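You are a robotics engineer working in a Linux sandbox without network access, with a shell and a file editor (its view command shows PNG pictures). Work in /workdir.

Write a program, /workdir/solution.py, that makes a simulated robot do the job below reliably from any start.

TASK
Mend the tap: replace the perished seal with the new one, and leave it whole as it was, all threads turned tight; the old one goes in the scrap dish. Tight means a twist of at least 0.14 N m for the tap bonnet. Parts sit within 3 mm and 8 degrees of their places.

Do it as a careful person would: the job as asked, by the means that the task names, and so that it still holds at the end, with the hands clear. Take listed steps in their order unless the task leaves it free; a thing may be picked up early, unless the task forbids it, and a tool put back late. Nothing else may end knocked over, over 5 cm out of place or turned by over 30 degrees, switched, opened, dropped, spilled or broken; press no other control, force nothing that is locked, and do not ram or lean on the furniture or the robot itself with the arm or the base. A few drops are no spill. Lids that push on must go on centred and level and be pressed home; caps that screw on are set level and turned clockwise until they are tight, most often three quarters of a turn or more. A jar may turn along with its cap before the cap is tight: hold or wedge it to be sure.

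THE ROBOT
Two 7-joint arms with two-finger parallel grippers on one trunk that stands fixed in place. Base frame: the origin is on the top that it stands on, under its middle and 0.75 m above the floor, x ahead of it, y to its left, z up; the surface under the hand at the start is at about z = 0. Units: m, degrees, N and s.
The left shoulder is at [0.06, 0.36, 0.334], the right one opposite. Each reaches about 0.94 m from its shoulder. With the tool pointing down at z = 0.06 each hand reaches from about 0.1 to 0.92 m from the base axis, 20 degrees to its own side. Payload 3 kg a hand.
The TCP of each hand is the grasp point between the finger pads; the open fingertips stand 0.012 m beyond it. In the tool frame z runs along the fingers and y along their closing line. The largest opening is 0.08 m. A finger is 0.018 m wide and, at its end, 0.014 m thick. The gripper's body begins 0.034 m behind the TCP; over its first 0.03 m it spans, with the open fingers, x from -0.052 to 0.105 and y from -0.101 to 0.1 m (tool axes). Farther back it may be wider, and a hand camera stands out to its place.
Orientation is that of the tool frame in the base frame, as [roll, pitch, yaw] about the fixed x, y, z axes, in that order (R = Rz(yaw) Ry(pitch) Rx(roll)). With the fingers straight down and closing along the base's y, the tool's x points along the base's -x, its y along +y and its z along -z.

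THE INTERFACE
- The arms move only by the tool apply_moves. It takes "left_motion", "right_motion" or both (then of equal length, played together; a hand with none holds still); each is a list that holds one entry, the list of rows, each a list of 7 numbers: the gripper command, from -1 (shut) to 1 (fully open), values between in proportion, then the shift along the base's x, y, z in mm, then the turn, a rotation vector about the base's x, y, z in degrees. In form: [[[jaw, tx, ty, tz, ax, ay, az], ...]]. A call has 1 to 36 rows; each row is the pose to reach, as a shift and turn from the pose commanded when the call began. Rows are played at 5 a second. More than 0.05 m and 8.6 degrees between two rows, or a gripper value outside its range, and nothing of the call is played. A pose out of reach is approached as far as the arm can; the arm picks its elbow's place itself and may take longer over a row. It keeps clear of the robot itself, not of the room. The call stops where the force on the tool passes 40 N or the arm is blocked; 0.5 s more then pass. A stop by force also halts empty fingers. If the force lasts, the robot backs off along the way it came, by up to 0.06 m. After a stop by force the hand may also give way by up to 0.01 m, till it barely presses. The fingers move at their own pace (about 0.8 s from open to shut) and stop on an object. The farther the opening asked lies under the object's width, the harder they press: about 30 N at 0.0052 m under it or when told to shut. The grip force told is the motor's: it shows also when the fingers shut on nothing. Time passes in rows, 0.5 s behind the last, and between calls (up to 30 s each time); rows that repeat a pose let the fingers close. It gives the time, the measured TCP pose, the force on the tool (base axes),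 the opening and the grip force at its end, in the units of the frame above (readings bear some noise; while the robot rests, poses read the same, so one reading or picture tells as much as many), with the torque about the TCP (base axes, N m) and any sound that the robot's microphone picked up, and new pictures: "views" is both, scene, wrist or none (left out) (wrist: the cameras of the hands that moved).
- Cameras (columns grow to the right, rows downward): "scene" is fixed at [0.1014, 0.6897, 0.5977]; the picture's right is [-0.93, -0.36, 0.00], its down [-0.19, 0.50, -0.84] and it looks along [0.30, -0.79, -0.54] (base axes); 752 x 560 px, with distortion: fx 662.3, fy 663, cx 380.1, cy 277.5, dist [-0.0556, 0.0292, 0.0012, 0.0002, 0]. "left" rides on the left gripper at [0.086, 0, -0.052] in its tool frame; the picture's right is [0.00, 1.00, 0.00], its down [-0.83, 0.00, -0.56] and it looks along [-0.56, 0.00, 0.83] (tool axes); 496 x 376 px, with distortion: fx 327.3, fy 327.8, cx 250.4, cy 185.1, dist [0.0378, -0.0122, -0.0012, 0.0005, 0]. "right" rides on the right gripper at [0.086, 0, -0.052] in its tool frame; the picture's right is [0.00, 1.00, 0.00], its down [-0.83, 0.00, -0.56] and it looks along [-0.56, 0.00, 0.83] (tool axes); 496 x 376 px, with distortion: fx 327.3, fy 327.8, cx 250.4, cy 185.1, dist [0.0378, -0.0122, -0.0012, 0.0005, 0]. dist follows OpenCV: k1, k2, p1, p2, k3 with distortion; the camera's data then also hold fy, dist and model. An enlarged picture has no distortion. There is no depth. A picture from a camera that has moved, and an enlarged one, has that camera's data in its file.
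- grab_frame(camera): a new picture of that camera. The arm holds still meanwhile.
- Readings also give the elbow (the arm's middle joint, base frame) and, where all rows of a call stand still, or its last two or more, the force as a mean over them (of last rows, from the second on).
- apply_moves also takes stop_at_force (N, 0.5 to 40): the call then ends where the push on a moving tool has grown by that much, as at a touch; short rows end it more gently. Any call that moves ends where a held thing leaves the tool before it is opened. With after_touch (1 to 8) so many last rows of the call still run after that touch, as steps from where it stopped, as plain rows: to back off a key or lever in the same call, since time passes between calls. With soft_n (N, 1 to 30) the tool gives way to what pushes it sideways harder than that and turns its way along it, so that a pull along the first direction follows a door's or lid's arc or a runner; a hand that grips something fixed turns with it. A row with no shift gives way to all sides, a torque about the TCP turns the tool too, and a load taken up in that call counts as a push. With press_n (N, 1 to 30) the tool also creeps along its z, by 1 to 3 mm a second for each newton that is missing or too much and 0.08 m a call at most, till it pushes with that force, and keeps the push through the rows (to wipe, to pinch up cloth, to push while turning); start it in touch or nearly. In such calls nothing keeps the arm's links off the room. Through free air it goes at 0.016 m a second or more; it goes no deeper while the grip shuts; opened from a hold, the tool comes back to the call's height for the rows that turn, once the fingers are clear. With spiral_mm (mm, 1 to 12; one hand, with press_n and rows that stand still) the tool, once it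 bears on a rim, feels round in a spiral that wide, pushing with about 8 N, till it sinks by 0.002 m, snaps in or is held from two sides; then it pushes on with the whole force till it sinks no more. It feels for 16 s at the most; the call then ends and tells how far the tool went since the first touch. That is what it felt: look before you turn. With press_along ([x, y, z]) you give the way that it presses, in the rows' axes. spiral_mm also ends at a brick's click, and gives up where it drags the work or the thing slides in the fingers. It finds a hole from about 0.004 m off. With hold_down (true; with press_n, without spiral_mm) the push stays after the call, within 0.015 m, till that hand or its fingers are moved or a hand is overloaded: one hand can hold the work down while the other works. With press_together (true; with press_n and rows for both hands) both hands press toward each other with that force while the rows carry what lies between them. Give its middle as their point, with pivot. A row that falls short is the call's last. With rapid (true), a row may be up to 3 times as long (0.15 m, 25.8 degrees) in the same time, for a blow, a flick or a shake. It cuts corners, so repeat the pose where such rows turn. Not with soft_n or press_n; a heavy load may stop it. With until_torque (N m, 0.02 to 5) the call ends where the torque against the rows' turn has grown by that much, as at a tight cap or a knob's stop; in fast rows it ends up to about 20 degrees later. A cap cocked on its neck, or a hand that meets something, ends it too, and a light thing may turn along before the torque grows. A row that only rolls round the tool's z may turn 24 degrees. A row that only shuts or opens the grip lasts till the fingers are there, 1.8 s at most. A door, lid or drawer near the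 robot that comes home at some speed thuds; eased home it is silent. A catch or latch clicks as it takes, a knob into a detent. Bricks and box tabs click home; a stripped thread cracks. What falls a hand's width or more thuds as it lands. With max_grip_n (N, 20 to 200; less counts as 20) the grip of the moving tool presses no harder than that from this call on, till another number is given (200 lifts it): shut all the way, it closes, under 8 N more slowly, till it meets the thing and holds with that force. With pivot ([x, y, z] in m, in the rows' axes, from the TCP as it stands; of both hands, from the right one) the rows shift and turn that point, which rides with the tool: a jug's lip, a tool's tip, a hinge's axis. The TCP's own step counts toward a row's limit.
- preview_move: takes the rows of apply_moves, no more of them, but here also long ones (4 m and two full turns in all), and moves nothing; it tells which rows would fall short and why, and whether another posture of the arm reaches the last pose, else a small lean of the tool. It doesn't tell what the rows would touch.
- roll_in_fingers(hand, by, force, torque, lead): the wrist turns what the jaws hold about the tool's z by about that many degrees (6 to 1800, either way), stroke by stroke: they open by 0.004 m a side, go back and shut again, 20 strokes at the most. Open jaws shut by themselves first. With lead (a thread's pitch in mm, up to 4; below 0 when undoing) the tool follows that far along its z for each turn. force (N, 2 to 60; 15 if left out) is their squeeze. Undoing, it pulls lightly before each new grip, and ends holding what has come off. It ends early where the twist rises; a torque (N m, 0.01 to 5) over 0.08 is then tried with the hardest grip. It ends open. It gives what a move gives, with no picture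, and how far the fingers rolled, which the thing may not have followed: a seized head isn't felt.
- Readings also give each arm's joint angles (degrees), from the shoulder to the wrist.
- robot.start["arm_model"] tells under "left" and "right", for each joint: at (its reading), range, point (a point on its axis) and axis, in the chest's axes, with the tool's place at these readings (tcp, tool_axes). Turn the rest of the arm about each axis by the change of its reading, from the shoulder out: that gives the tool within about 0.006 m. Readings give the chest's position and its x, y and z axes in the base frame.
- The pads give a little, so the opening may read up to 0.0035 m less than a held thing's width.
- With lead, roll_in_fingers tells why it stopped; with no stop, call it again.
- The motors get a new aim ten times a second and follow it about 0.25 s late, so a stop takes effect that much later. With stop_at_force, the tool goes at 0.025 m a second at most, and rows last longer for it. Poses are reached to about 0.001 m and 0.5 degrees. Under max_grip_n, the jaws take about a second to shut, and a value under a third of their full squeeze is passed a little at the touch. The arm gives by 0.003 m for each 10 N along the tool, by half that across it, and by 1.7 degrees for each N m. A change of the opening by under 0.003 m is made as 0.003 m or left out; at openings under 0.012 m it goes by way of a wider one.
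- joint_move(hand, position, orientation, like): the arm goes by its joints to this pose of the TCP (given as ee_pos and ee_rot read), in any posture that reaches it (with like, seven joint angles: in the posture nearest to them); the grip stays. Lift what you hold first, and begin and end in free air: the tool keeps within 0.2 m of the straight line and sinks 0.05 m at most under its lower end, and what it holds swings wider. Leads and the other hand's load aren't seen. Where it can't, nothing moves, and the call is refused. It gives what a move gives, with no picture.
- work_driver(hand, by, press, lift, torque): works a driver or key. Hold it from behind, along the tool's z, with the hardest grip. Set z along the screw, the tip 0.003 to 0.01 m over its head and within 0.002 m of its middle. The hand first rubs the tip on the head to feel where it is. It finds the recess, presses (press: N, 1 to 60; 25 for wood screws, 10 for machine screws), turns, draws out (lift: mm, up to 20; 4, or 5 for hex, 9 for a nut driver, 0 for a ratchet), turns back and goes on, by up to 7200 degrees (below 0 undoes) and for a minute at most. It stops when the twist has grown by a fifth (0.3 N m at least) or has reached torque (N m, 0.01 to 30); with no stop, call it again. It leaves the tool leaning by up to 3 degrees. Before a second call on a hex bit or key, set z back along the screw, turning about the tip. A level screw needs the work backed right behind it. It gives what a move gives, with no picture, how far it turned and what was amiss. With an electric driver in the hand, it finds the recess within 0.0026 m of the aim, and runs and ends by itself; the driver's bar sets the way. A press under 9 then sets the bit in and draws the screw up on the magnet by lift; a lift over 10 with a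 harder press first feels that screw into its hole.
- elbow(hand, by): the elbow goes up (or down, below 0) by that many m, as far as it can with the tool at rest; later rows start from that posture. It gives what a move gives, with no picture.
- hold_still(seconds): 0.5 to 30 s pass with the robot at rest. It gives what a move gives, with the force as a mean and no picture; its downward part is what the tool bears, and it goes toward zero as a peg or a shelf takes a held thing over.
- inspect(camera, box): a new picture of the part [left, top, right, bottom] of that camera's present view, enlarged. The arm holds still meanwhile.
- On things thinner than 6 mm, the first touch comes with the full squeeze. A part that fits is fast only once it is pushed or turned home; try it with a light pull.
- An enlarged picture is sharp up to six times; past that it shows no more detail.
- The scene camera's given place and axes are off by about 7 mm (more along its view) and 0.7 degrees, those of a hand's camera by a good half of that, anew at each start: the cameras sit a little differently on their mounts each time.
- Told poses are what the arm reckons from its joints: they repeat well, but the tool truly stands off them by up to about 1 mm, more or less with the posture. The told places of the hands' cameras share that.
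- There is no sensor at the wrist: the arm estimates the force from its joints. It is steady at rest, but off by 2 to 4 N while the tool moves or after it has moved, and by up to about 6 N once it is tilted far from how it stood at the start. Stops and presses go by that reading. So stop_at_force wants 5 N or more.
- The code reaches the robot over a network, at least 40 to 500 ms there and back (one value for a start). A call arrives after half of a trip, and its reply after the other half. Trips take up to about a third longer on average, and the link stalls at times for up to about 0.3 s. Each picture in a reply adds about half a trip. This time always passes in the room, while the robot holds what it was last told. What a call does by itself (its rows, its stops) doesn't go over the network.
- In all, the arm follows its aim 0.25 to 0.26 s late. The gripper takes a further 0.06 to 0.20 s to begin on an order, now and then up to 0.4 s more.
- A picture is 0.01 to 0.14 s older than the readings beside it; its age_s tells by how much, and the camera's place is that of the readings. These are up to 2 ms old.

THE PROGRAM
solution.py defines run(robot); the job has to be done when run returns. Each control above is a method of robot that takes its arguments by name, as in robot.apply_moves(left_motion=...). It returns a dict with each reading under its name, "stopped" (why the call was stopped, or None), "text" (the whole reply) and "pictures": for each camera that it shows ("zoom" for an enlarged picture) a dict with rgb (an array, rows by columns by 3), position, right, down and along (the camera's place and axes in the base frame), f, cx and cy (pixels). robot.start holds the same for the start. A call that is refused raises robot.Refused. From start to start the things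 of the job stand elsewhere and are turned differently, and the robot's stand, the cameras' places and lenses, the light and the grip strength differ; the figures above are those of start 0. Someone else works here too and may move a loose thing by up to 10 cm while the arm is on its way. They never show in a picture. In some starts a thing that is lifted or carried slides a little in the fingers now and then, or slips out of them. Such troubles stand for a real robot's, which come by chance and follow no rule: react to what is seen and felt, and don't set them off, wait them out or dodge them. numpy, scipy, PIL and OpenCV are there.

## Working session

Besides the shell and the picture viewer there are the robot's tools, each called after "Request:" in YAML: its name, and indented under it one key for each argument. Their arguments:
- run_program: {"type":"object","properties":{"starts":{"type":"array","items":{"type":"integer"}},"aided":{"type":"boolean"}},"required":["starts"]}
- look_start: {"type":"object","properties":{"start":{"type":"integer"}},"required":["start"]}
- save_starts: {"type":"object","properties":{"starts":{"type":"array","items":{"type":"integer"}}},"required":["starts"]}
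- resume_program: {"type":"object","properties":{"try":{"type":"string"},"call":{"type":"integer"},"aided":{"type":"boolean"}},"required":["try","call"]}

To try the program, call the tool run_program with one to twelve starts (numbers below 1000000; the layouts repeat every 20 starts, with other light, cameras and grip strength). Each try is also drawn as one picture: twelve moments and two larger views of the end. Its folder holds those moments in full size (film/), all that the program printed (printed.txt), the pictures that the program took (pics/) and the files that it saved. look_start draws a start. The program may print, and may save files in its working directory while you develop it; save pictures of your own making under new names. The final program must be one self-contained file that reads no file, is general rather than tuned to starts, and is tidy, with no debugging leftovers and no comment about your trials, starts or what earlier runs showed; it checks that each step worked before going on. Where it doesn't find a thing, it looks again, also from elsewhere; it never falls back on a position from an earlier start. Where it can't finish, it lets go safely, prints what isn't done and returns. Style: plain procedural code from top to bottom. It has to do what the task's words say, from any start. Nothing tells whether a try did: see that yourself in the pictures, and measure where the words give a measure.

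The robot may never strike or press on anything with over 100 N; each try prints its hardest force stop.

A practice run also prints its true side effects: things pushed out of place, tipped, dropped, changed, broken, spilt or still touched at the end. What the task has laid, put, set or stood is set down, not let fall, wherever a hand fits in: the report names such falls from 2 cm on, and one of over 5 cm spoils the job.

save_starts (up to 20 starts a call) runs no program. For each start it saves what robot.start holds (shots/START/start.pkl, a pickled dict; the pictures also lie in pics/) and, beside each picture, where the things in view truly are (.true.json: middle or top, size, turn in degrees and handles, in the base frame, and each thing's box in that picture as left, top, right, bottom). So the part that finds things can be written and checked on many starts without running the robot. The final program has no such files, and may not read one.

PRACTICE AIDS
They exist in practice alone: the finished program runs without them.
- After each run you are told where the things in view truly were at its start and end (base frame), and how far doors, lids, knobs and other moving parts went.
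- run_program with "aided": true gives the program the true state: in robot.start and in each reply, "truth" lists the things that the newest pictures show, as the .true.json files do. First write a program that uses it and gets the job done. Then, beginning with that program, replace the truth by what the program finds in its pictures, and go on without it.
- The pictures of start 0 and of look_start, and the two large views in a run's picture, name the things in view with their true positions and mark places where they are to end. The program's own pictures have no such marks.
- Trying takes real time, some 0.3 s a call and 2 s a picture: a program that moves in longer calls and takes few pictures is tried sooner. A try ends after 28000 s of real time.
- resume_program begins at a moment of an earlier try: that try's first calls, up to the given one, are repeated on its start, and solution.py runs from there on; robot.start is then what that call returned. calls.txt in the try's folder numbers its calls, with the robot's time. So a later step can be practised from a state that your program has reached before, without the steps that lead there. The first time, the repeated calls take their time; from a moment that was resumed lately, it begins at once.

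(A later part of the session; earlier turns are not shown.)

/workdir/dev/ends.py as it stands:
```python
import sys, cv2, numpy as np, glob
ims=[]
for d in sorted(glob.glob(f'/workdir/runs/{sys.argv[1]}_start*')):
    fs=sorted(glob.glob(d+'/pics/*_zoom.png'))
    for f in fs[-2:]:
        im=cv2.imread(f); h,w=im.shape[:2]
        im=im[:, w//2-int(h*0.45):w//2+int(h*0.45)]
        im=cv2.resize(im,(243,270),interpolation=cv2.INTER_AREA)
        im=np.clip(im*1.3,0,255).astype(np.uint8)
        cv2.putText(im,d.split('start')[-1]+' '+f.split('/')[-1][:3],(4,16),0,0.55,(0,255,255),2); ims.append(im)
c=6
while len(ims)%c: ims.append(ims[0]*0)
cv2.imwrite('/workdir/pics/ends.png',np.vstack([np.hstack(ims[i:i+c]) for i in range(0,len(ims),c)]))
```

View /workdir/pics/ends.png

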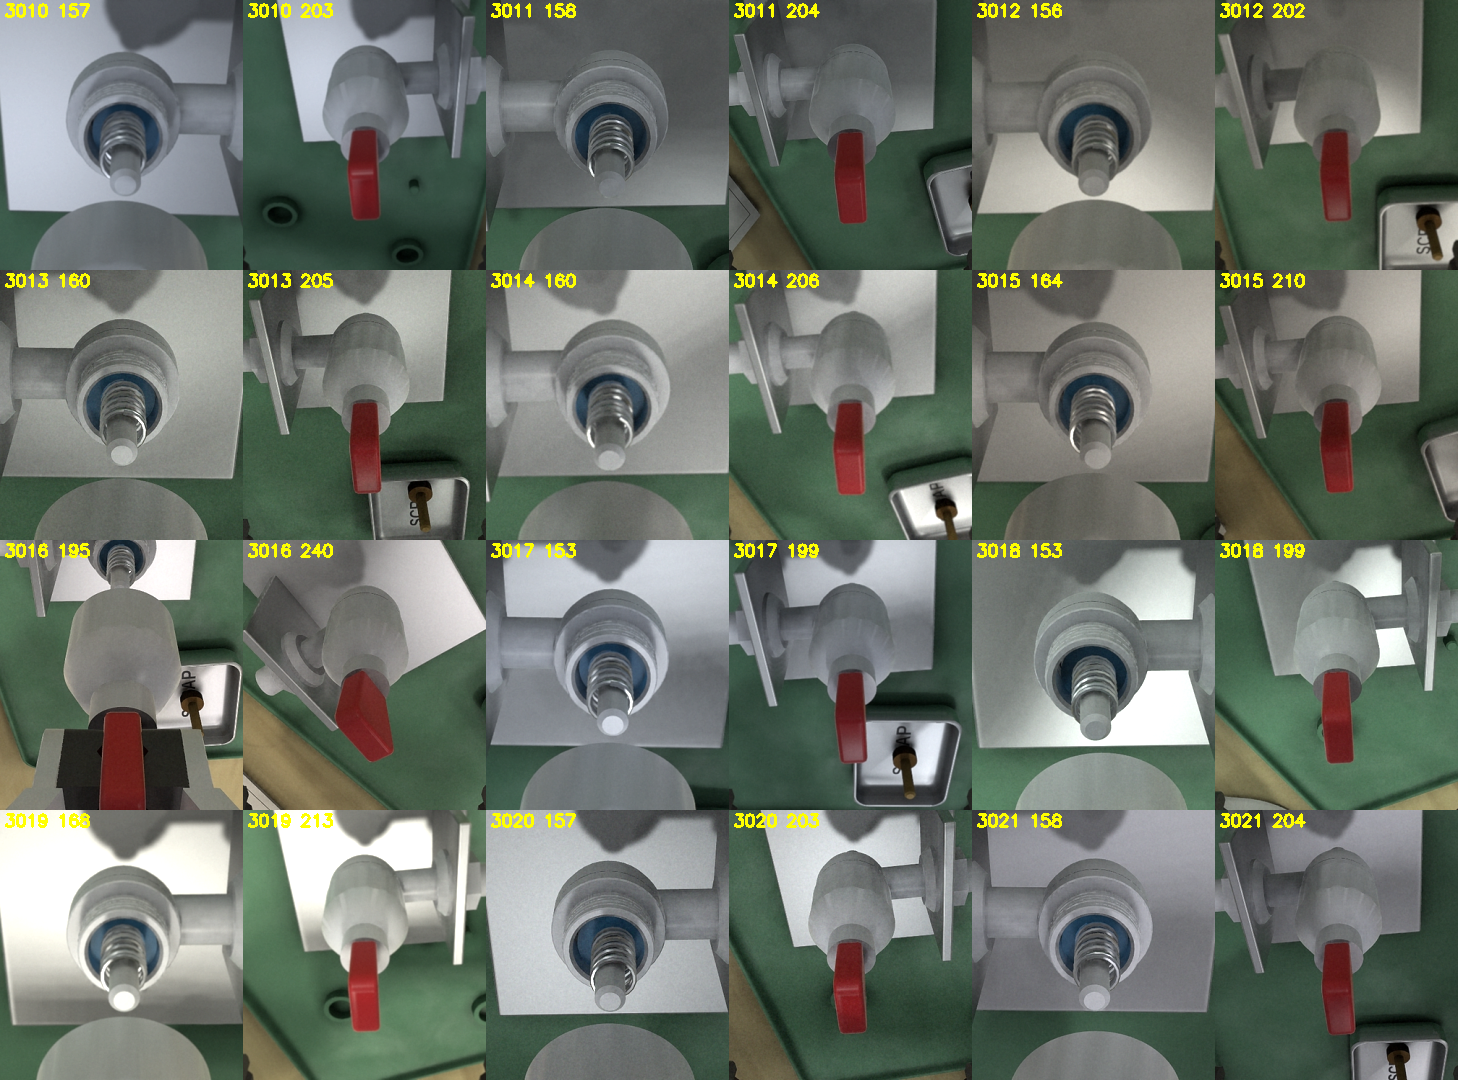

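Request:
run_program:
  starts: [4102,4203,4304,4405,4506,4607,4708,4809,4914,5016,5119,5200]

```text
start 4102: the program ran to its end; ended at 460 s after 185 calls; force stops 0; side effects: none; picture: runs/056_start4102/film.png
truly, at the start (base frame, m): tap stand middle [0.251, -0.014, 0.049], turned -77.0 degrees; new seal middle [0.198, -0.262, 0.028], turned 49.0 degrees; tap bonnet middle [0.243, -0.016, 0.117], turned -77.0 degrees; tap scrap top [0.163, 0.138, 0.009], turned -81.0 degrees; tap leaflet middle [0.525, -0.027, 0.133], turned -92.0 degrees; tap kit tray middle [0.234, -0.022, 0.007], turned -81.0 degrees
truly, at the end (base frame, m): tap stand middle [0.25, -0.014, 0.049], turned -77.0 degrees; new seal middle [0.243, -0.015, 0.098], turned 135.0 degrees; tap bonnet middle [0.243, -0.015, 0.117], turned -77.0 degrees; perished seal middle [0.161, 0.137, 0.032], turned -57.0 degrees; tap scrap top [0.163, 0.138, 0.009], turned -81.0 degrees
The tap is mended.

start 4203: the program ran to its end; ended at 366 s after 167 calls; force stops 0; side effects: none; picture: runs/056_start4203/film.png
truly, at the start (base frame, m): tap stand middle [0.234, 0.003, 0.049], turned -99.0 degrees; new seal middle [0.156, -0.141, 0.028], turned -98.0 degrees; tap bonnet middle [0.227, 0.004, 0.117], turned -99.0 degrees; tap scrap top [0.192, 0.2, 0.009], turned -89.0 degrees; tap leaflet middle [0.523, 0.041, 0.133], turned -89.0 degrees; scrap dish middle [0.192, 0.2, 0.016], turned -89.0 degrees
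truly, at the end (base frame, m): tap stand middle [0.234, 0.003, 0.049], turned -99.0 degrees; new seal middle [0.227, 0.004, 0.098], turned -97.0 degrees; tap bonnet middle [0.226, 0.004, 0.117], turned -101.0 degrees; perished seal middle [0.19, 0.179, 0.032], turned -53.0 degrees; tap scrap top [0.192, 0.2, 0.009], turned -89.0 degrees
The tap is mended.

start 4304: the program ran to its end; ended at 514 s after 201 calls; force stops 0; side effects: none; picture: runs/056_start4304/film.png
truly, at the start (base frame, m): tap stand middle [0.379, -0.061, 0.049], turned -75.0 degrees; new seal middle [0.204, -0.172, 0.023], turned 28.0 degrees; tap bonnet middle [0.372, -0.063, 0.117], turned -75.0 degrees; tap scrap top [0.31, 0.126, 0.009], turned -88.0 degrees; tap leaflet middle [0.617, -0.231, 0.133], turned -88.0 degrees; scrap dish middle [0.31, 0.126, 0.016], turned -88.0 degrees; tap kit tray middle [0.361, -0.042, 0.007], turned -88.0 degrees
truly, at the end (base frame, m): tap stand middle [0.379, -0.059, 0.049], turned -76.0 degrees; new seal middle [0.372, -0.061, 0.098], turned 27.0 degrees; tap spring middle [0.371, -0.062, 0.098], turned -74.0 degrees; tap bonnet middle [0.372, -0.061, 0.117], turned -76.0 degrees; perished seal middle [0.308, 0.129, 0.032], turned -75.0 degrees; tap scrap top [0.31, 0.127, 0.009], turned -88.0 degrees
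Trouble: the fingers did not close on the spring
The tap is mended.

start 4405: the program ran to its end; ended at 386 s after 169 calls; force stops 0; side effects: none; picture: runs/056_start4405/film.png
truly, at the start (base frame, m): tap stand middle [0.333, -0.021, 0.049], turned -105.0 degrees; new seal middle [0.188, -0.037, 0.023], turned -108.0 degrees; tap bonnet middle [0.325, -0.019, 0.117], turned -105.0 degrees; tap scrap top [0.263, 0.14, 0.009], turned -86.0 degrees; tap leaflet middle [0.577, 0.058, 0.133], turned -91.0 degrees; scrap dish middle [0.263, 0.14, 0.016], turned -86.0 degrees
truly, at the end (base frame, m): tap stand middle [0.333, -0.021, 0.049], turned -105.0 degrees; new seal middle [0.326, -0.019, 0.098], turned -105.0 degrees; tap spring middle [0.325, -0.019, 0.098], turned -120.0 degrees; tap bonnet middle [0.326, -0.019, 0.117], turned -106.0 degrees; perished seal middle [0.26, 0.14, 0.032], turned -105.0 degrees; tap scrap top [0.264, 0.14, 0.009], turned -86.0 degrees
The tap is mended.

start 4506: the program ran to its end; ended at 353 s after 168 calls; force stops 0; side effects: none; picture: runs/056_start4506/film.png
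truly, at the start (base frame, m): tap stand middle [0.394, 0.096, 0.049], turned -77.0 degrees; new seal middle [0.293, -0.108, 0.028], turned -154.0 degrees; tap bonnet middle [0.386, 0.095, 0.117], turned -77.0 degrees; tap scrap top [0.32, 0.255, 0.009], turned -91.0 degrees; tap leaflet middle [0.619, 0.018, 0.133], turned -90.0 degrees; scrap dish middle [0.32, 0.255, 0.016], turned -91.0 degrees; tap kit tray middle [0.362, 0.084, 0.007], turned -91.0 degrees
truly, at the end (base frame, m): tap stand middle [0.394, 0.096, 0.049], turned -77.0 degrees; new seal middle [0.386, 0.094, 0.098], turned -154.0 degrees; tap bonnet middle [0.386, 0.094, 0.117], turned -76.0 degrees; perished seal middle [0.319, 0.257, 0.032], turned -105.0 degrees; tap scrap top [0.32, 0.255, 0.009], turned -91.0 degrees
The tap is mended.

start 4607: the program ran to its end; ended at 394 s after 169 calls; force stops 0; side effects: none; picture: runs/056_start4607/film.png
truly, at the start (base frame, m): tap stand middle [0.28, -0.03, 0.049], turned -99.0 degrees; new seal middle [0.207, -0.131, 0.028], turned 32.0 degrees; tap bonnet middle [0.273, -0.028, 0.117], turned -99.0 degrees; tap scrap top [0.254, 0.147, 0.009], turned -96.0 degrees; tap leaflet middle [0.559, -0.076, 0.133], turned -89.0 degrees; scrap dish middle [0.254, 0.147, 0.016], turned -96.0 degrees; tap kit tray middle [0.282, -0.027, 0.007], turned -96.0 degrees
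truly, at the end (base frame, m): tap stand middle [0.278, -0.029, 0.049], turned -99.0 degrees; new seal middle [0.271, -0.027, 0.098], turned 32.0 degrees; tap bonnet middle [0.271, -0.027, 0.117], turned -102.0 degrees; perished seal middle [0.252, 0.147, 0.032], turned -83.0 degrees; tap scrap top [0.254, 0.147, 0.009], turned -96.0 degrees
The tap is mended.

start 4708: the program ran to its end; ended at 371 s after 181 calls; force stops 0; side effects: none; picture: runs/056_start4708/film.png
truly, at the start (base frame, m): tap stand middle [0.308, -0.007, 0.049], turned -106.0 degrees; new seal middle [0.231, -0.213, 0.028], turned -160.0 degrees; tap bonnet middle [0.301, -0.005, 0.117], turned -106.0 degrees; tap scrap top [0.294, 0.14, 0.009], turned -92.0 degrees; tap leaflet middle [0.61, -0.038, 0.133], turned -84.0 degrees; scrap dish middle [0.294, 0.14, 0.016], turned -92.0 degrees
truly, at the end (base frame, m): tap stand middle [0.308, -0.007, 0.049], turned -106.0 degrees; tap spring middle [0.301, -0.006, 0.098], turned -105.0 degrees; tap bonnet middle [0.301, -0.005, 0.117], turned -108.0 degrees; perished seal middle [0.296, 0.137, 0.032], turned -75.0 degrees; tap scrap top [0.294, 0.14, 0.009], turned -92.0 degrees
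Trouble: the spring slipped out of the fingers
The tap is mended.

start 4809: the program ran to its end; ended at 358 s after 168 calls; force stops 0; side effects: none; picture: runs/056_start4809/film.png
truly, at the start (base frame, m): tap stand middle [0.375, -0.043, 0.049], turned -90.0 degrees; new seal middle [0.27, -0.087, 0.028], turned 172.0 degrees; tap bonnet middle [0.367, -0.043, 0.117], turned -90.0 degrees; tap scrap top [0.272, 0.107, 0.009], turned -84.0 degrees; tap leaflet middle [0.614, 0.015, 0.133], turned -87.0 degrees
truly, at the end (base frame, m): tap stand middle [0.375, -0.042, 0.049], turned -90.0 degrees; tap spring middle [0.368, -0.043, 0.098], turned -104.0 degrees; tap bonnet middle [0.367, -0.042, 0.117], turned -91.0 degrees; tap scrap top [0.272, 0.108, 0.009], turned -84.0 degrees
The tap is mended.

start 4914: the program ran to its end; ended at 386 s after 170 calls; force stops 0; side effects: none; picture: runs/056_start4914/film.png
truly, at the start (base frame, m): tap stand middle [0.314, 0.023, 0.049], turned -103.0 degrees; new seal middle [0.203, 0.022, 0.023], turned -122.0 degrees; tap bonnet middle [0.306, 0.024, 0.117], turned -103.0 degrees; tap scrap top [0.293, 0.23, 0.009], turned -90.0 degrees; tap leaflet middle [0.607, 0.149, 0.133], turned -97.0 degrees; scrap dish middle [0.293, 0.23, 0.016], turned -90.0 degrees
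truly, at the end (base frame, m): tap stand middle [0.314, 0.023, 0.049], turned -103.0 degrees; tap spring middle [0.306, 0.025, 0.098], turned -134.0 degrees; tap bonnet middle [0.306, 0.025, 0.117], turned -105.0 degrees; perished seal middle [0.292, 0.231, 0.032], turned -119.0 degrees; tap scrap top [0.293, 0.23, 0.009], turned -90.0 degrees
The tap is mended.

start 5016: the program ran to its end; ended at 376 s after 179 calls; force stops 0; side effects: none; picture: runs/056_start5016/film.png
truly, at the start (base frame, m): tap stand middle [0.343, 0.137, 0.049], turned -88.0 degrees; new seal middle [0.246, 0.22, 0.028], turned 104.0 degrees; tap bonnet middle [0.335, 0.137, 0.117], turned -88.0 degrees; tap scrap top [0.273, 0.307, 0.009], turned -84.0 degrees; tap leaflet middle [0.609, 0.098, 0.133], turned -94.0 degrees; tap kit tray middle [0.335, 0.143, 0.007], turned -84.0 degrees; scrap dish middle [0.273, 0.307, 0.016], turned -84.0 degrees
truly, at the end (base frame, m): tap stand middle [0.342, 0.136, 0.049], turned -88.0 degrees; new seal middle [0.335, 0.136, 0.098], turned 105.0 degrees; tap bonnet middle [0.335, 0.136, 0.117], turned -86.0 degrees; perished seal middle [0.27, 0.31, 0.032], turned -88.0 degrees; tap scrap top [0.273, 0.307, 0.009], turned -84.0 degrees
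The tap is mended.

start 5119: the program ran to its end; ended at 381 s after 176 calls; force stops 0; side effects: none; picture: runs/056_start5119/film.png
truly, at the start (base frame, m): tap stand middle [0.322, -0.045, 0.049], turned -102.0 degrees; new seal middle [0.192, -0.042, 0.028], turned 139.0 degrees; tap bonnet middle [0.315, -0.043, 0.117], turned -102.0 degrees; tap scrap top [0.233, 0.155, 0.009], turned -85.0 degrees; tap leaflet middle [0.578, -0.043, 0.133], turned -89.0 degrees
truly, at the end (base frame, m): tap stand middle [0.322, -0.045, 0.049], turned -102.0 degrees; tap bonnet middle [0.315, -0.043, 0.117], turned -105.0 degrees; perished seal middle [0.232, 0.156, 0.032], turned -72.0 degrees; tap scrap top [0.233, 0.155, 0.009], turned -85.0 degrees
The tap is mended.

start 5200: the program ran to its end; ended at 362 s after 169 calls; force stops 0; side effects: none; picture: runs/056_start5200/film.png
truly, at the start (base frame, m): tap stand middle [0.346, -0.018, 0.049], turned -97.0 degrees; new seal middle [0.262, -0.203, 0.028], turned -134.0 degrees; tap bonnet middle [0.339, -0.017, 0.117], turned -97.0 degrees; tap scrap top [0.306, 0.179, 0.009], turned -89.0 degrees; tap leaflet middle [0.598, -0.063, 0.133], turned -91.0 degrees; scrap dish middle [0.306, 0.179, 0.016], turned -89.0 degrees
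truly, at the end (base frame, m): tap stand middle [0.346, -0.018, 0.049], turned -97.0 degrees; new seal middle [0.339, -0.018, 0.098], turned -134.0 degrees; tap spring middle [0.338, -0.018, 0.098], turned -153.0 degrees; tap bonnet middle [0.338, -0.017, 0.117], turned -102.0 degrees; perished seal middle [0.307, 0.178, 0.032], turned -98.0 degrees; tap scrap top [0.306, 0.179, 0.009], turned -89.0 degrees
The tap is mended.
```

```bash
cd /workdir && sed -n 1,30p solution.py; grep -n "#" solution.py | cut -c1-150; grep -n "print(\|sleep\|import " solution.py; grep -niE "start [0-9]|trial|debug|earlier run" solution.py
```

```text
from itertools import product

import cv2
import numpy as np
from scipy.spatial import cKDTree
from scipy.spatial.transform import Rotation

HANDS = ("left", "right")
SIDE = {"left": 1, "right": -1}
OTHER = {"left": "right", "right": "left"}
X, Y, Z = np.eye(3)

arms = {}
world = {}


# ---------------------------------------------------------------- geometry

def unit(v):
    return v / max(np.linalg.norm(v), 1e-12)


def turn(axis, degrees=1.0):
    return cv2.Rodrigues(np.radians(degrees) * np.asarray(axis, float))[0]


def turn_between(a, b):
    """The rotation vector (degrees, base axes) that takes frame a to frame b."""
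    return Rotation.from_matrix(b @ a.T).as_rotvec(degrees=True)

17:# ---------------------------------------------------------------- geometry
71:# ---------------------------------------------------------------- the arms
198:# ---------------------------------------------------------------- pictures
286:# ---------------------------------------------------------------- fitting shapes to edges
439:# ---------------------------------------------------------------- reading the bench
538:# ---------------------------------------------------------------- finding the parts
556:# How far a part may slide down in the fingers and still be held.
559:# Along a part, from its foot: mark is the middle of its coloured piece, grip is where the TCP goes when it stands
560:# and holds are where it may go when it lies. seat is the height of its foot in the tap.
764:# ---------------------------------------------------------------- planning
766:# The fingertips, the fingers, the gripper's body, the box on its back, its camera (two) and the wrist in the tool
767:# frame: x from and to, half of y (the fingers' grows with the opening), z from and to, and the room that each wants.
772:# Points on the tap with its bracket, on the pole between the arms and on an arm's shoulder.
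1054:# ---------------------------------------------------------------- looking round
1208:# ---------------------------------------------------------------- the bonnet's thread
1210:# The thread's length in degrees, its lead, and a twist that is safely over the 0.14 N m asked for.
1305:# ---------------------------------------------------------------- moving the parts
1:from itertools import product
3:import cv2
4:import numpy as np
5:from scipy.spatial import cKDTree
6:from scipy.spatial.transform import Rotation
1418:            print("Trouble:", trouble)
1455:            print("Trouble:", trouble)
1471:    print("Not done: " + "; ".join(step[2] for step in steps) if steps else "The tap is mended.")
```

```bash
cd /workdir && python dev/ends.py 056; for s in 4809 4708 4304; do echo $s; ls runs/056_start$s/pics/*.png | xargs -n1 basename | sed 's/.png//' | tr '\n' ' '; echo; done; echo 3016; ls runs/055_start3016/pics/*.png | xargs -n1 basename | sed 's/.png//' | tr '\n' ' '
```

```text
4809
000_left 000_right 000_scene 006_left 007_right 011_zoom 014_zoom 064_zoom 065_left 073_zoom 075_zoom 083_left 090_zoom 094_zoom 101_zoom 103_right 110_zoom 115_zoom 122_zoom 123_zoom 130_zoom 132_zoom 139_zoom 146_zoom 149_zoom 156_zoom 157_zoom 203_zoom 
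4708
000_left 000_right 000_scene 006_left 007_right 011_zoom 014_zoom 063_zoom 064_left 072_zoom 074_zoom 088_left 089_right 090_zoom 092_zoom 093_zoom 094_zoom 095_zoom 096_zoom 097_zoom 098_zoom 100_zoom 101_zoom 102_zoom 103_zoom 107_zoom 110_zoom 117_zoom 118_right 125_zoom 129_zoom 136_zoom 137_zoom 144_zoom 146_zoom 153_zoom 160_zoom 162_zoom 169_zoom 170_zoom 216_zoom 
4304
000_left 000_right 000_scene 006_left 007_right 011_zoom 014_zoom 066_zoom 067_left 074_zoom 077_zoom 084_left 092_zoom 096_zoom 103_zoom 104_right 111_zoom 116_zoom 125_zoom 126_zoom 133_zoom 135_zoom 146_left 147_right 148_zoom 149_zoom 150_zoom 151_zoom 152_zoom 153_zoom 154_zoom 155_zoom 157_zoom 158_zoom 159_zoom 163_zoom 165_zoom 172_zoom 178_zoom 182_zoom 190_zoom 191_zoom 196_zoom 241_zoom 
3016
000_left 000_right 000_scene 006_left 007_right 011_zoom 014_zoom 064_zoom 065_right 072_zoom 075_zoom 082_right 090_zoom 092_zoom 100_zoom 101_right 108_zoom 110_zoom 118_right 125_zoom 127_zoom 134_zoom 135_zoom 142_zoom 144_zoom 157_left 158_right 159_zoom 160_zoom 161_zoom 165_zoom 167_zoom 174_zoom 181_zoom 183_zoom 190_zoom 191_zoom 195_zoom 240_zoom 
```

View /workdir/pics/ends.png

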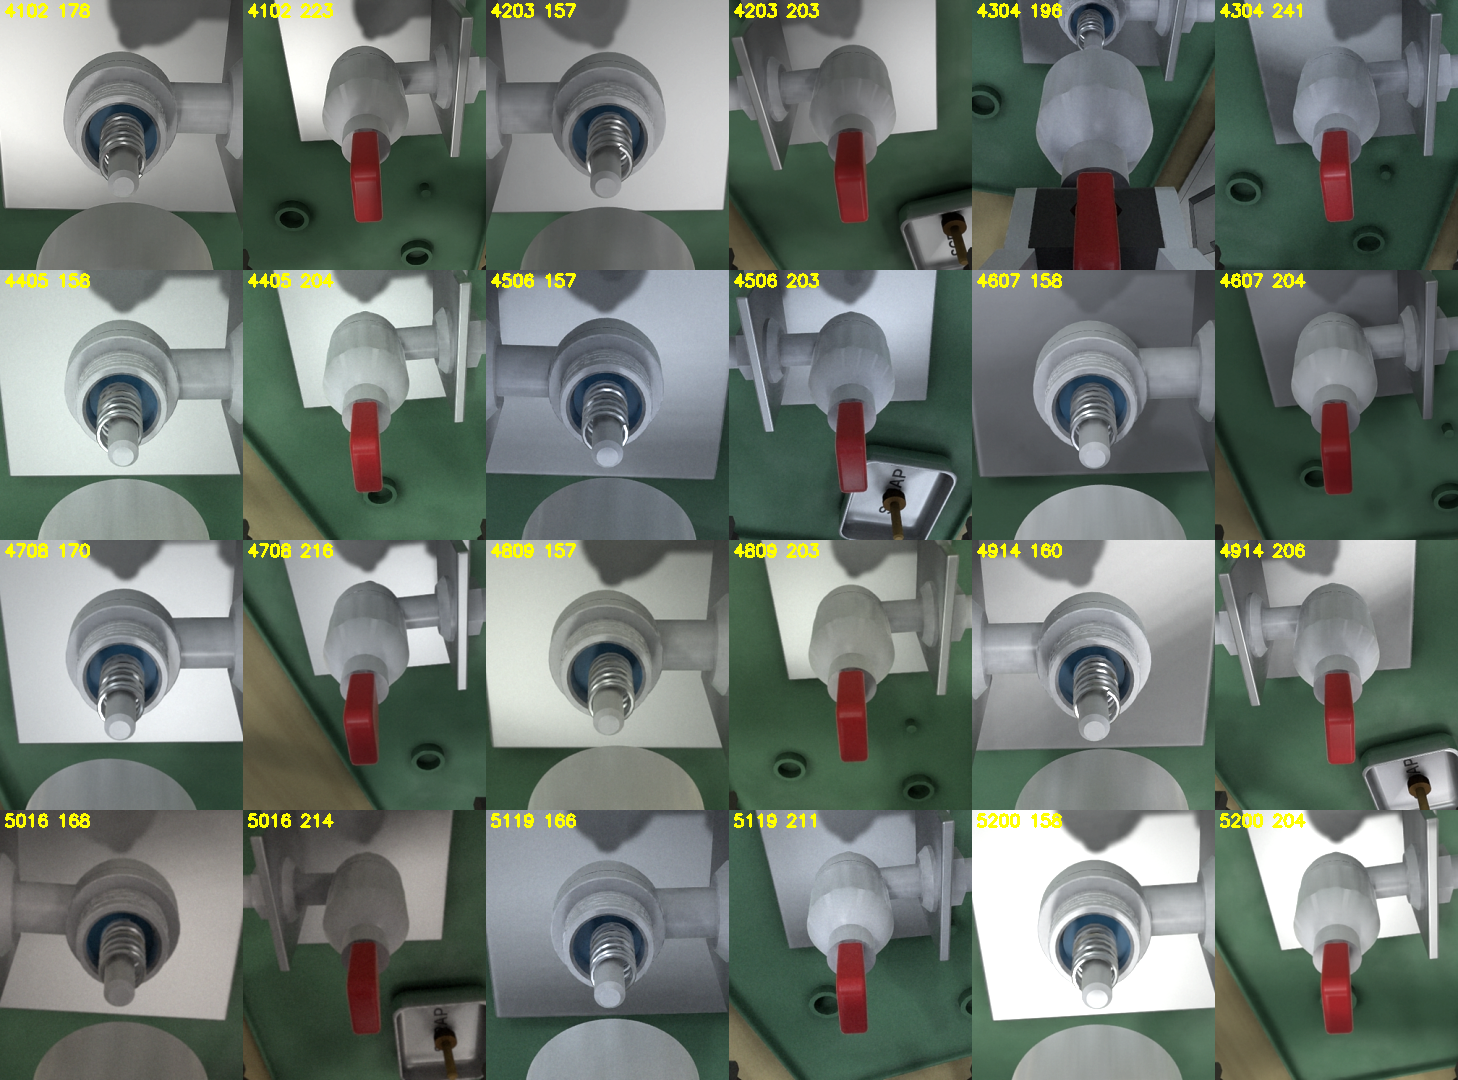

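View /workdir/runs/056_start4809/film.png

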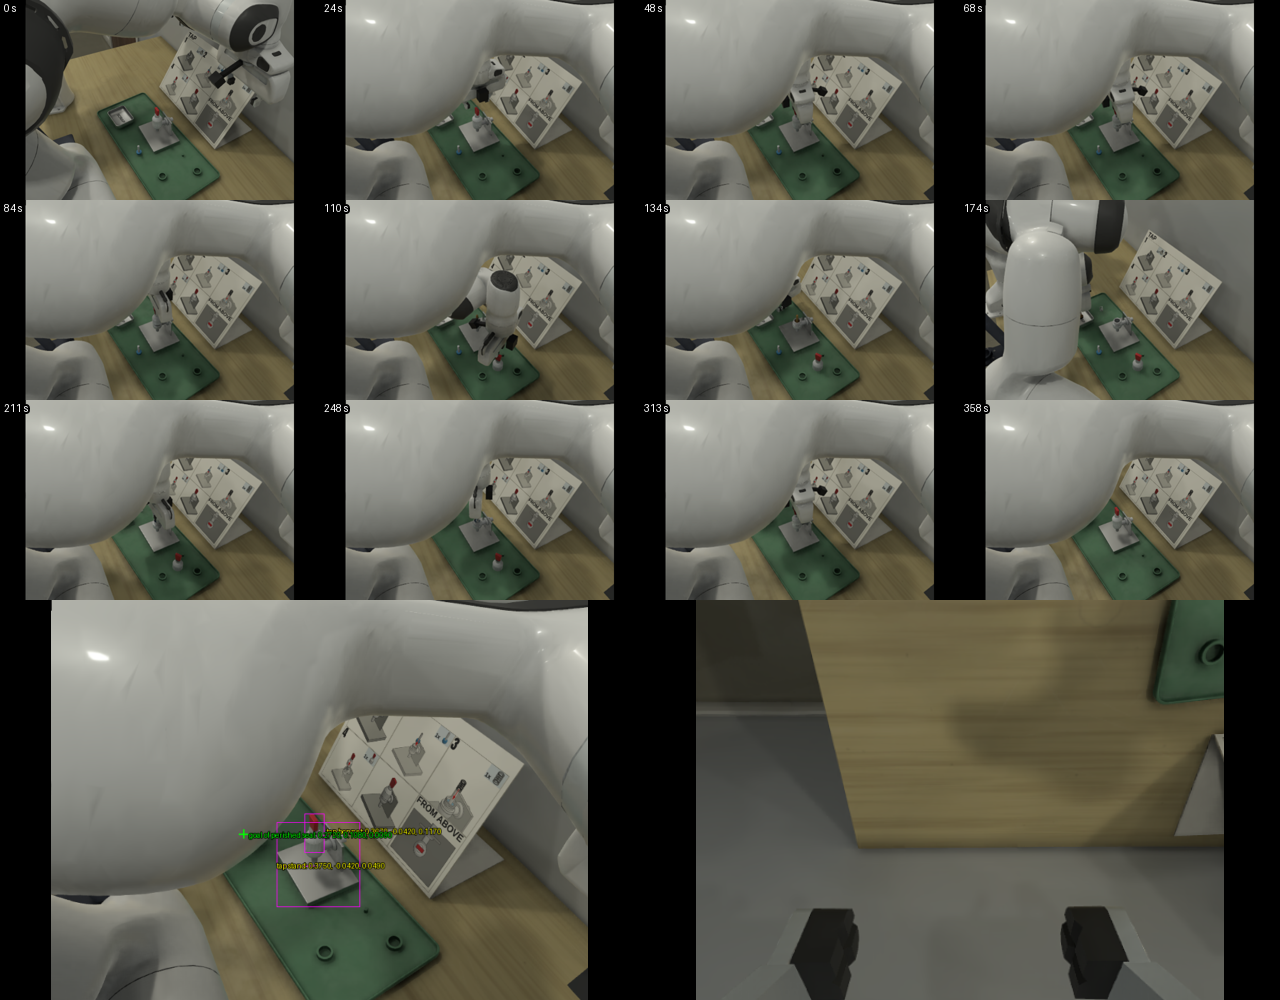

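```bash
cd /workdir && python - <<'E'
import cv2, numpy as np, glob
L=[('056_start4809',[110,132]),('056_start4304',[135,163,191,196]),('056_start4708',[74,107,146]),('055_start3016',[144,165,190]),('056_start4102',[])]
ims=[]
for r,ns in L:
    for n in ns:
        f=glob.glob(f'runs/{r}/pics/{n:03d}_*.png')[0]
        im=cv2.resize(cv2.imread(f),(360,273),interpolation=cv2.INTER_AREA)
        im=np.clip(im*1.4,0,255).astype(np.uint8)
        cv2.putText(im,r[9:]+' '+str(n),(4,16),0,0.55,(0,255,255),2); ims.append(im)
cv2.imwrite('pics/tile2.png',np.vstack([np.hstack(ims[i:i+4]) for i in range(0,12,4)]))
E
cmp solution.py runs/056_start5200/solution.py && cmp solution.py runs/055_start3010/solution.py && echo identical
```

```text
identical
```

View /workdir/pics/tile2.png

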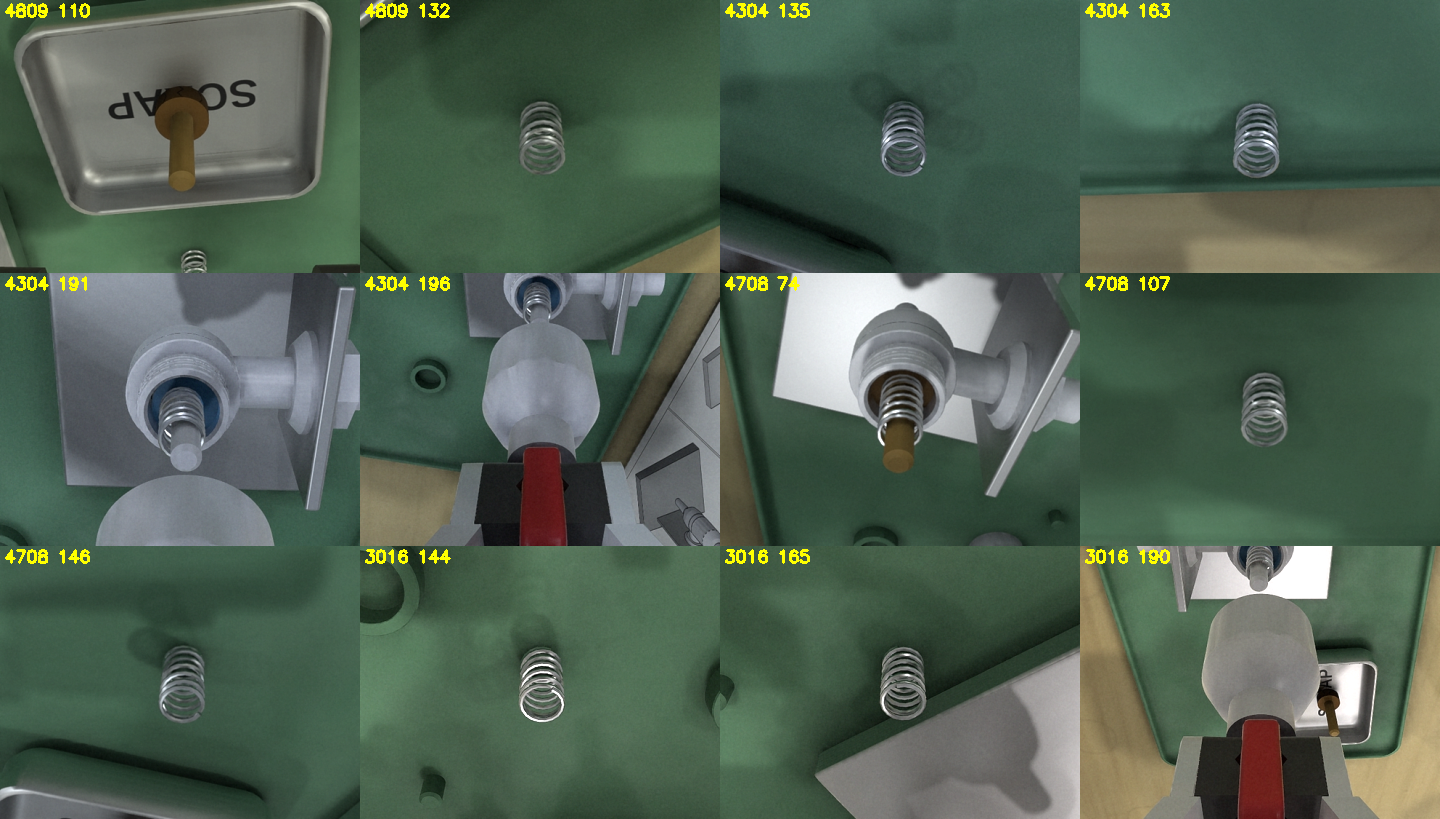

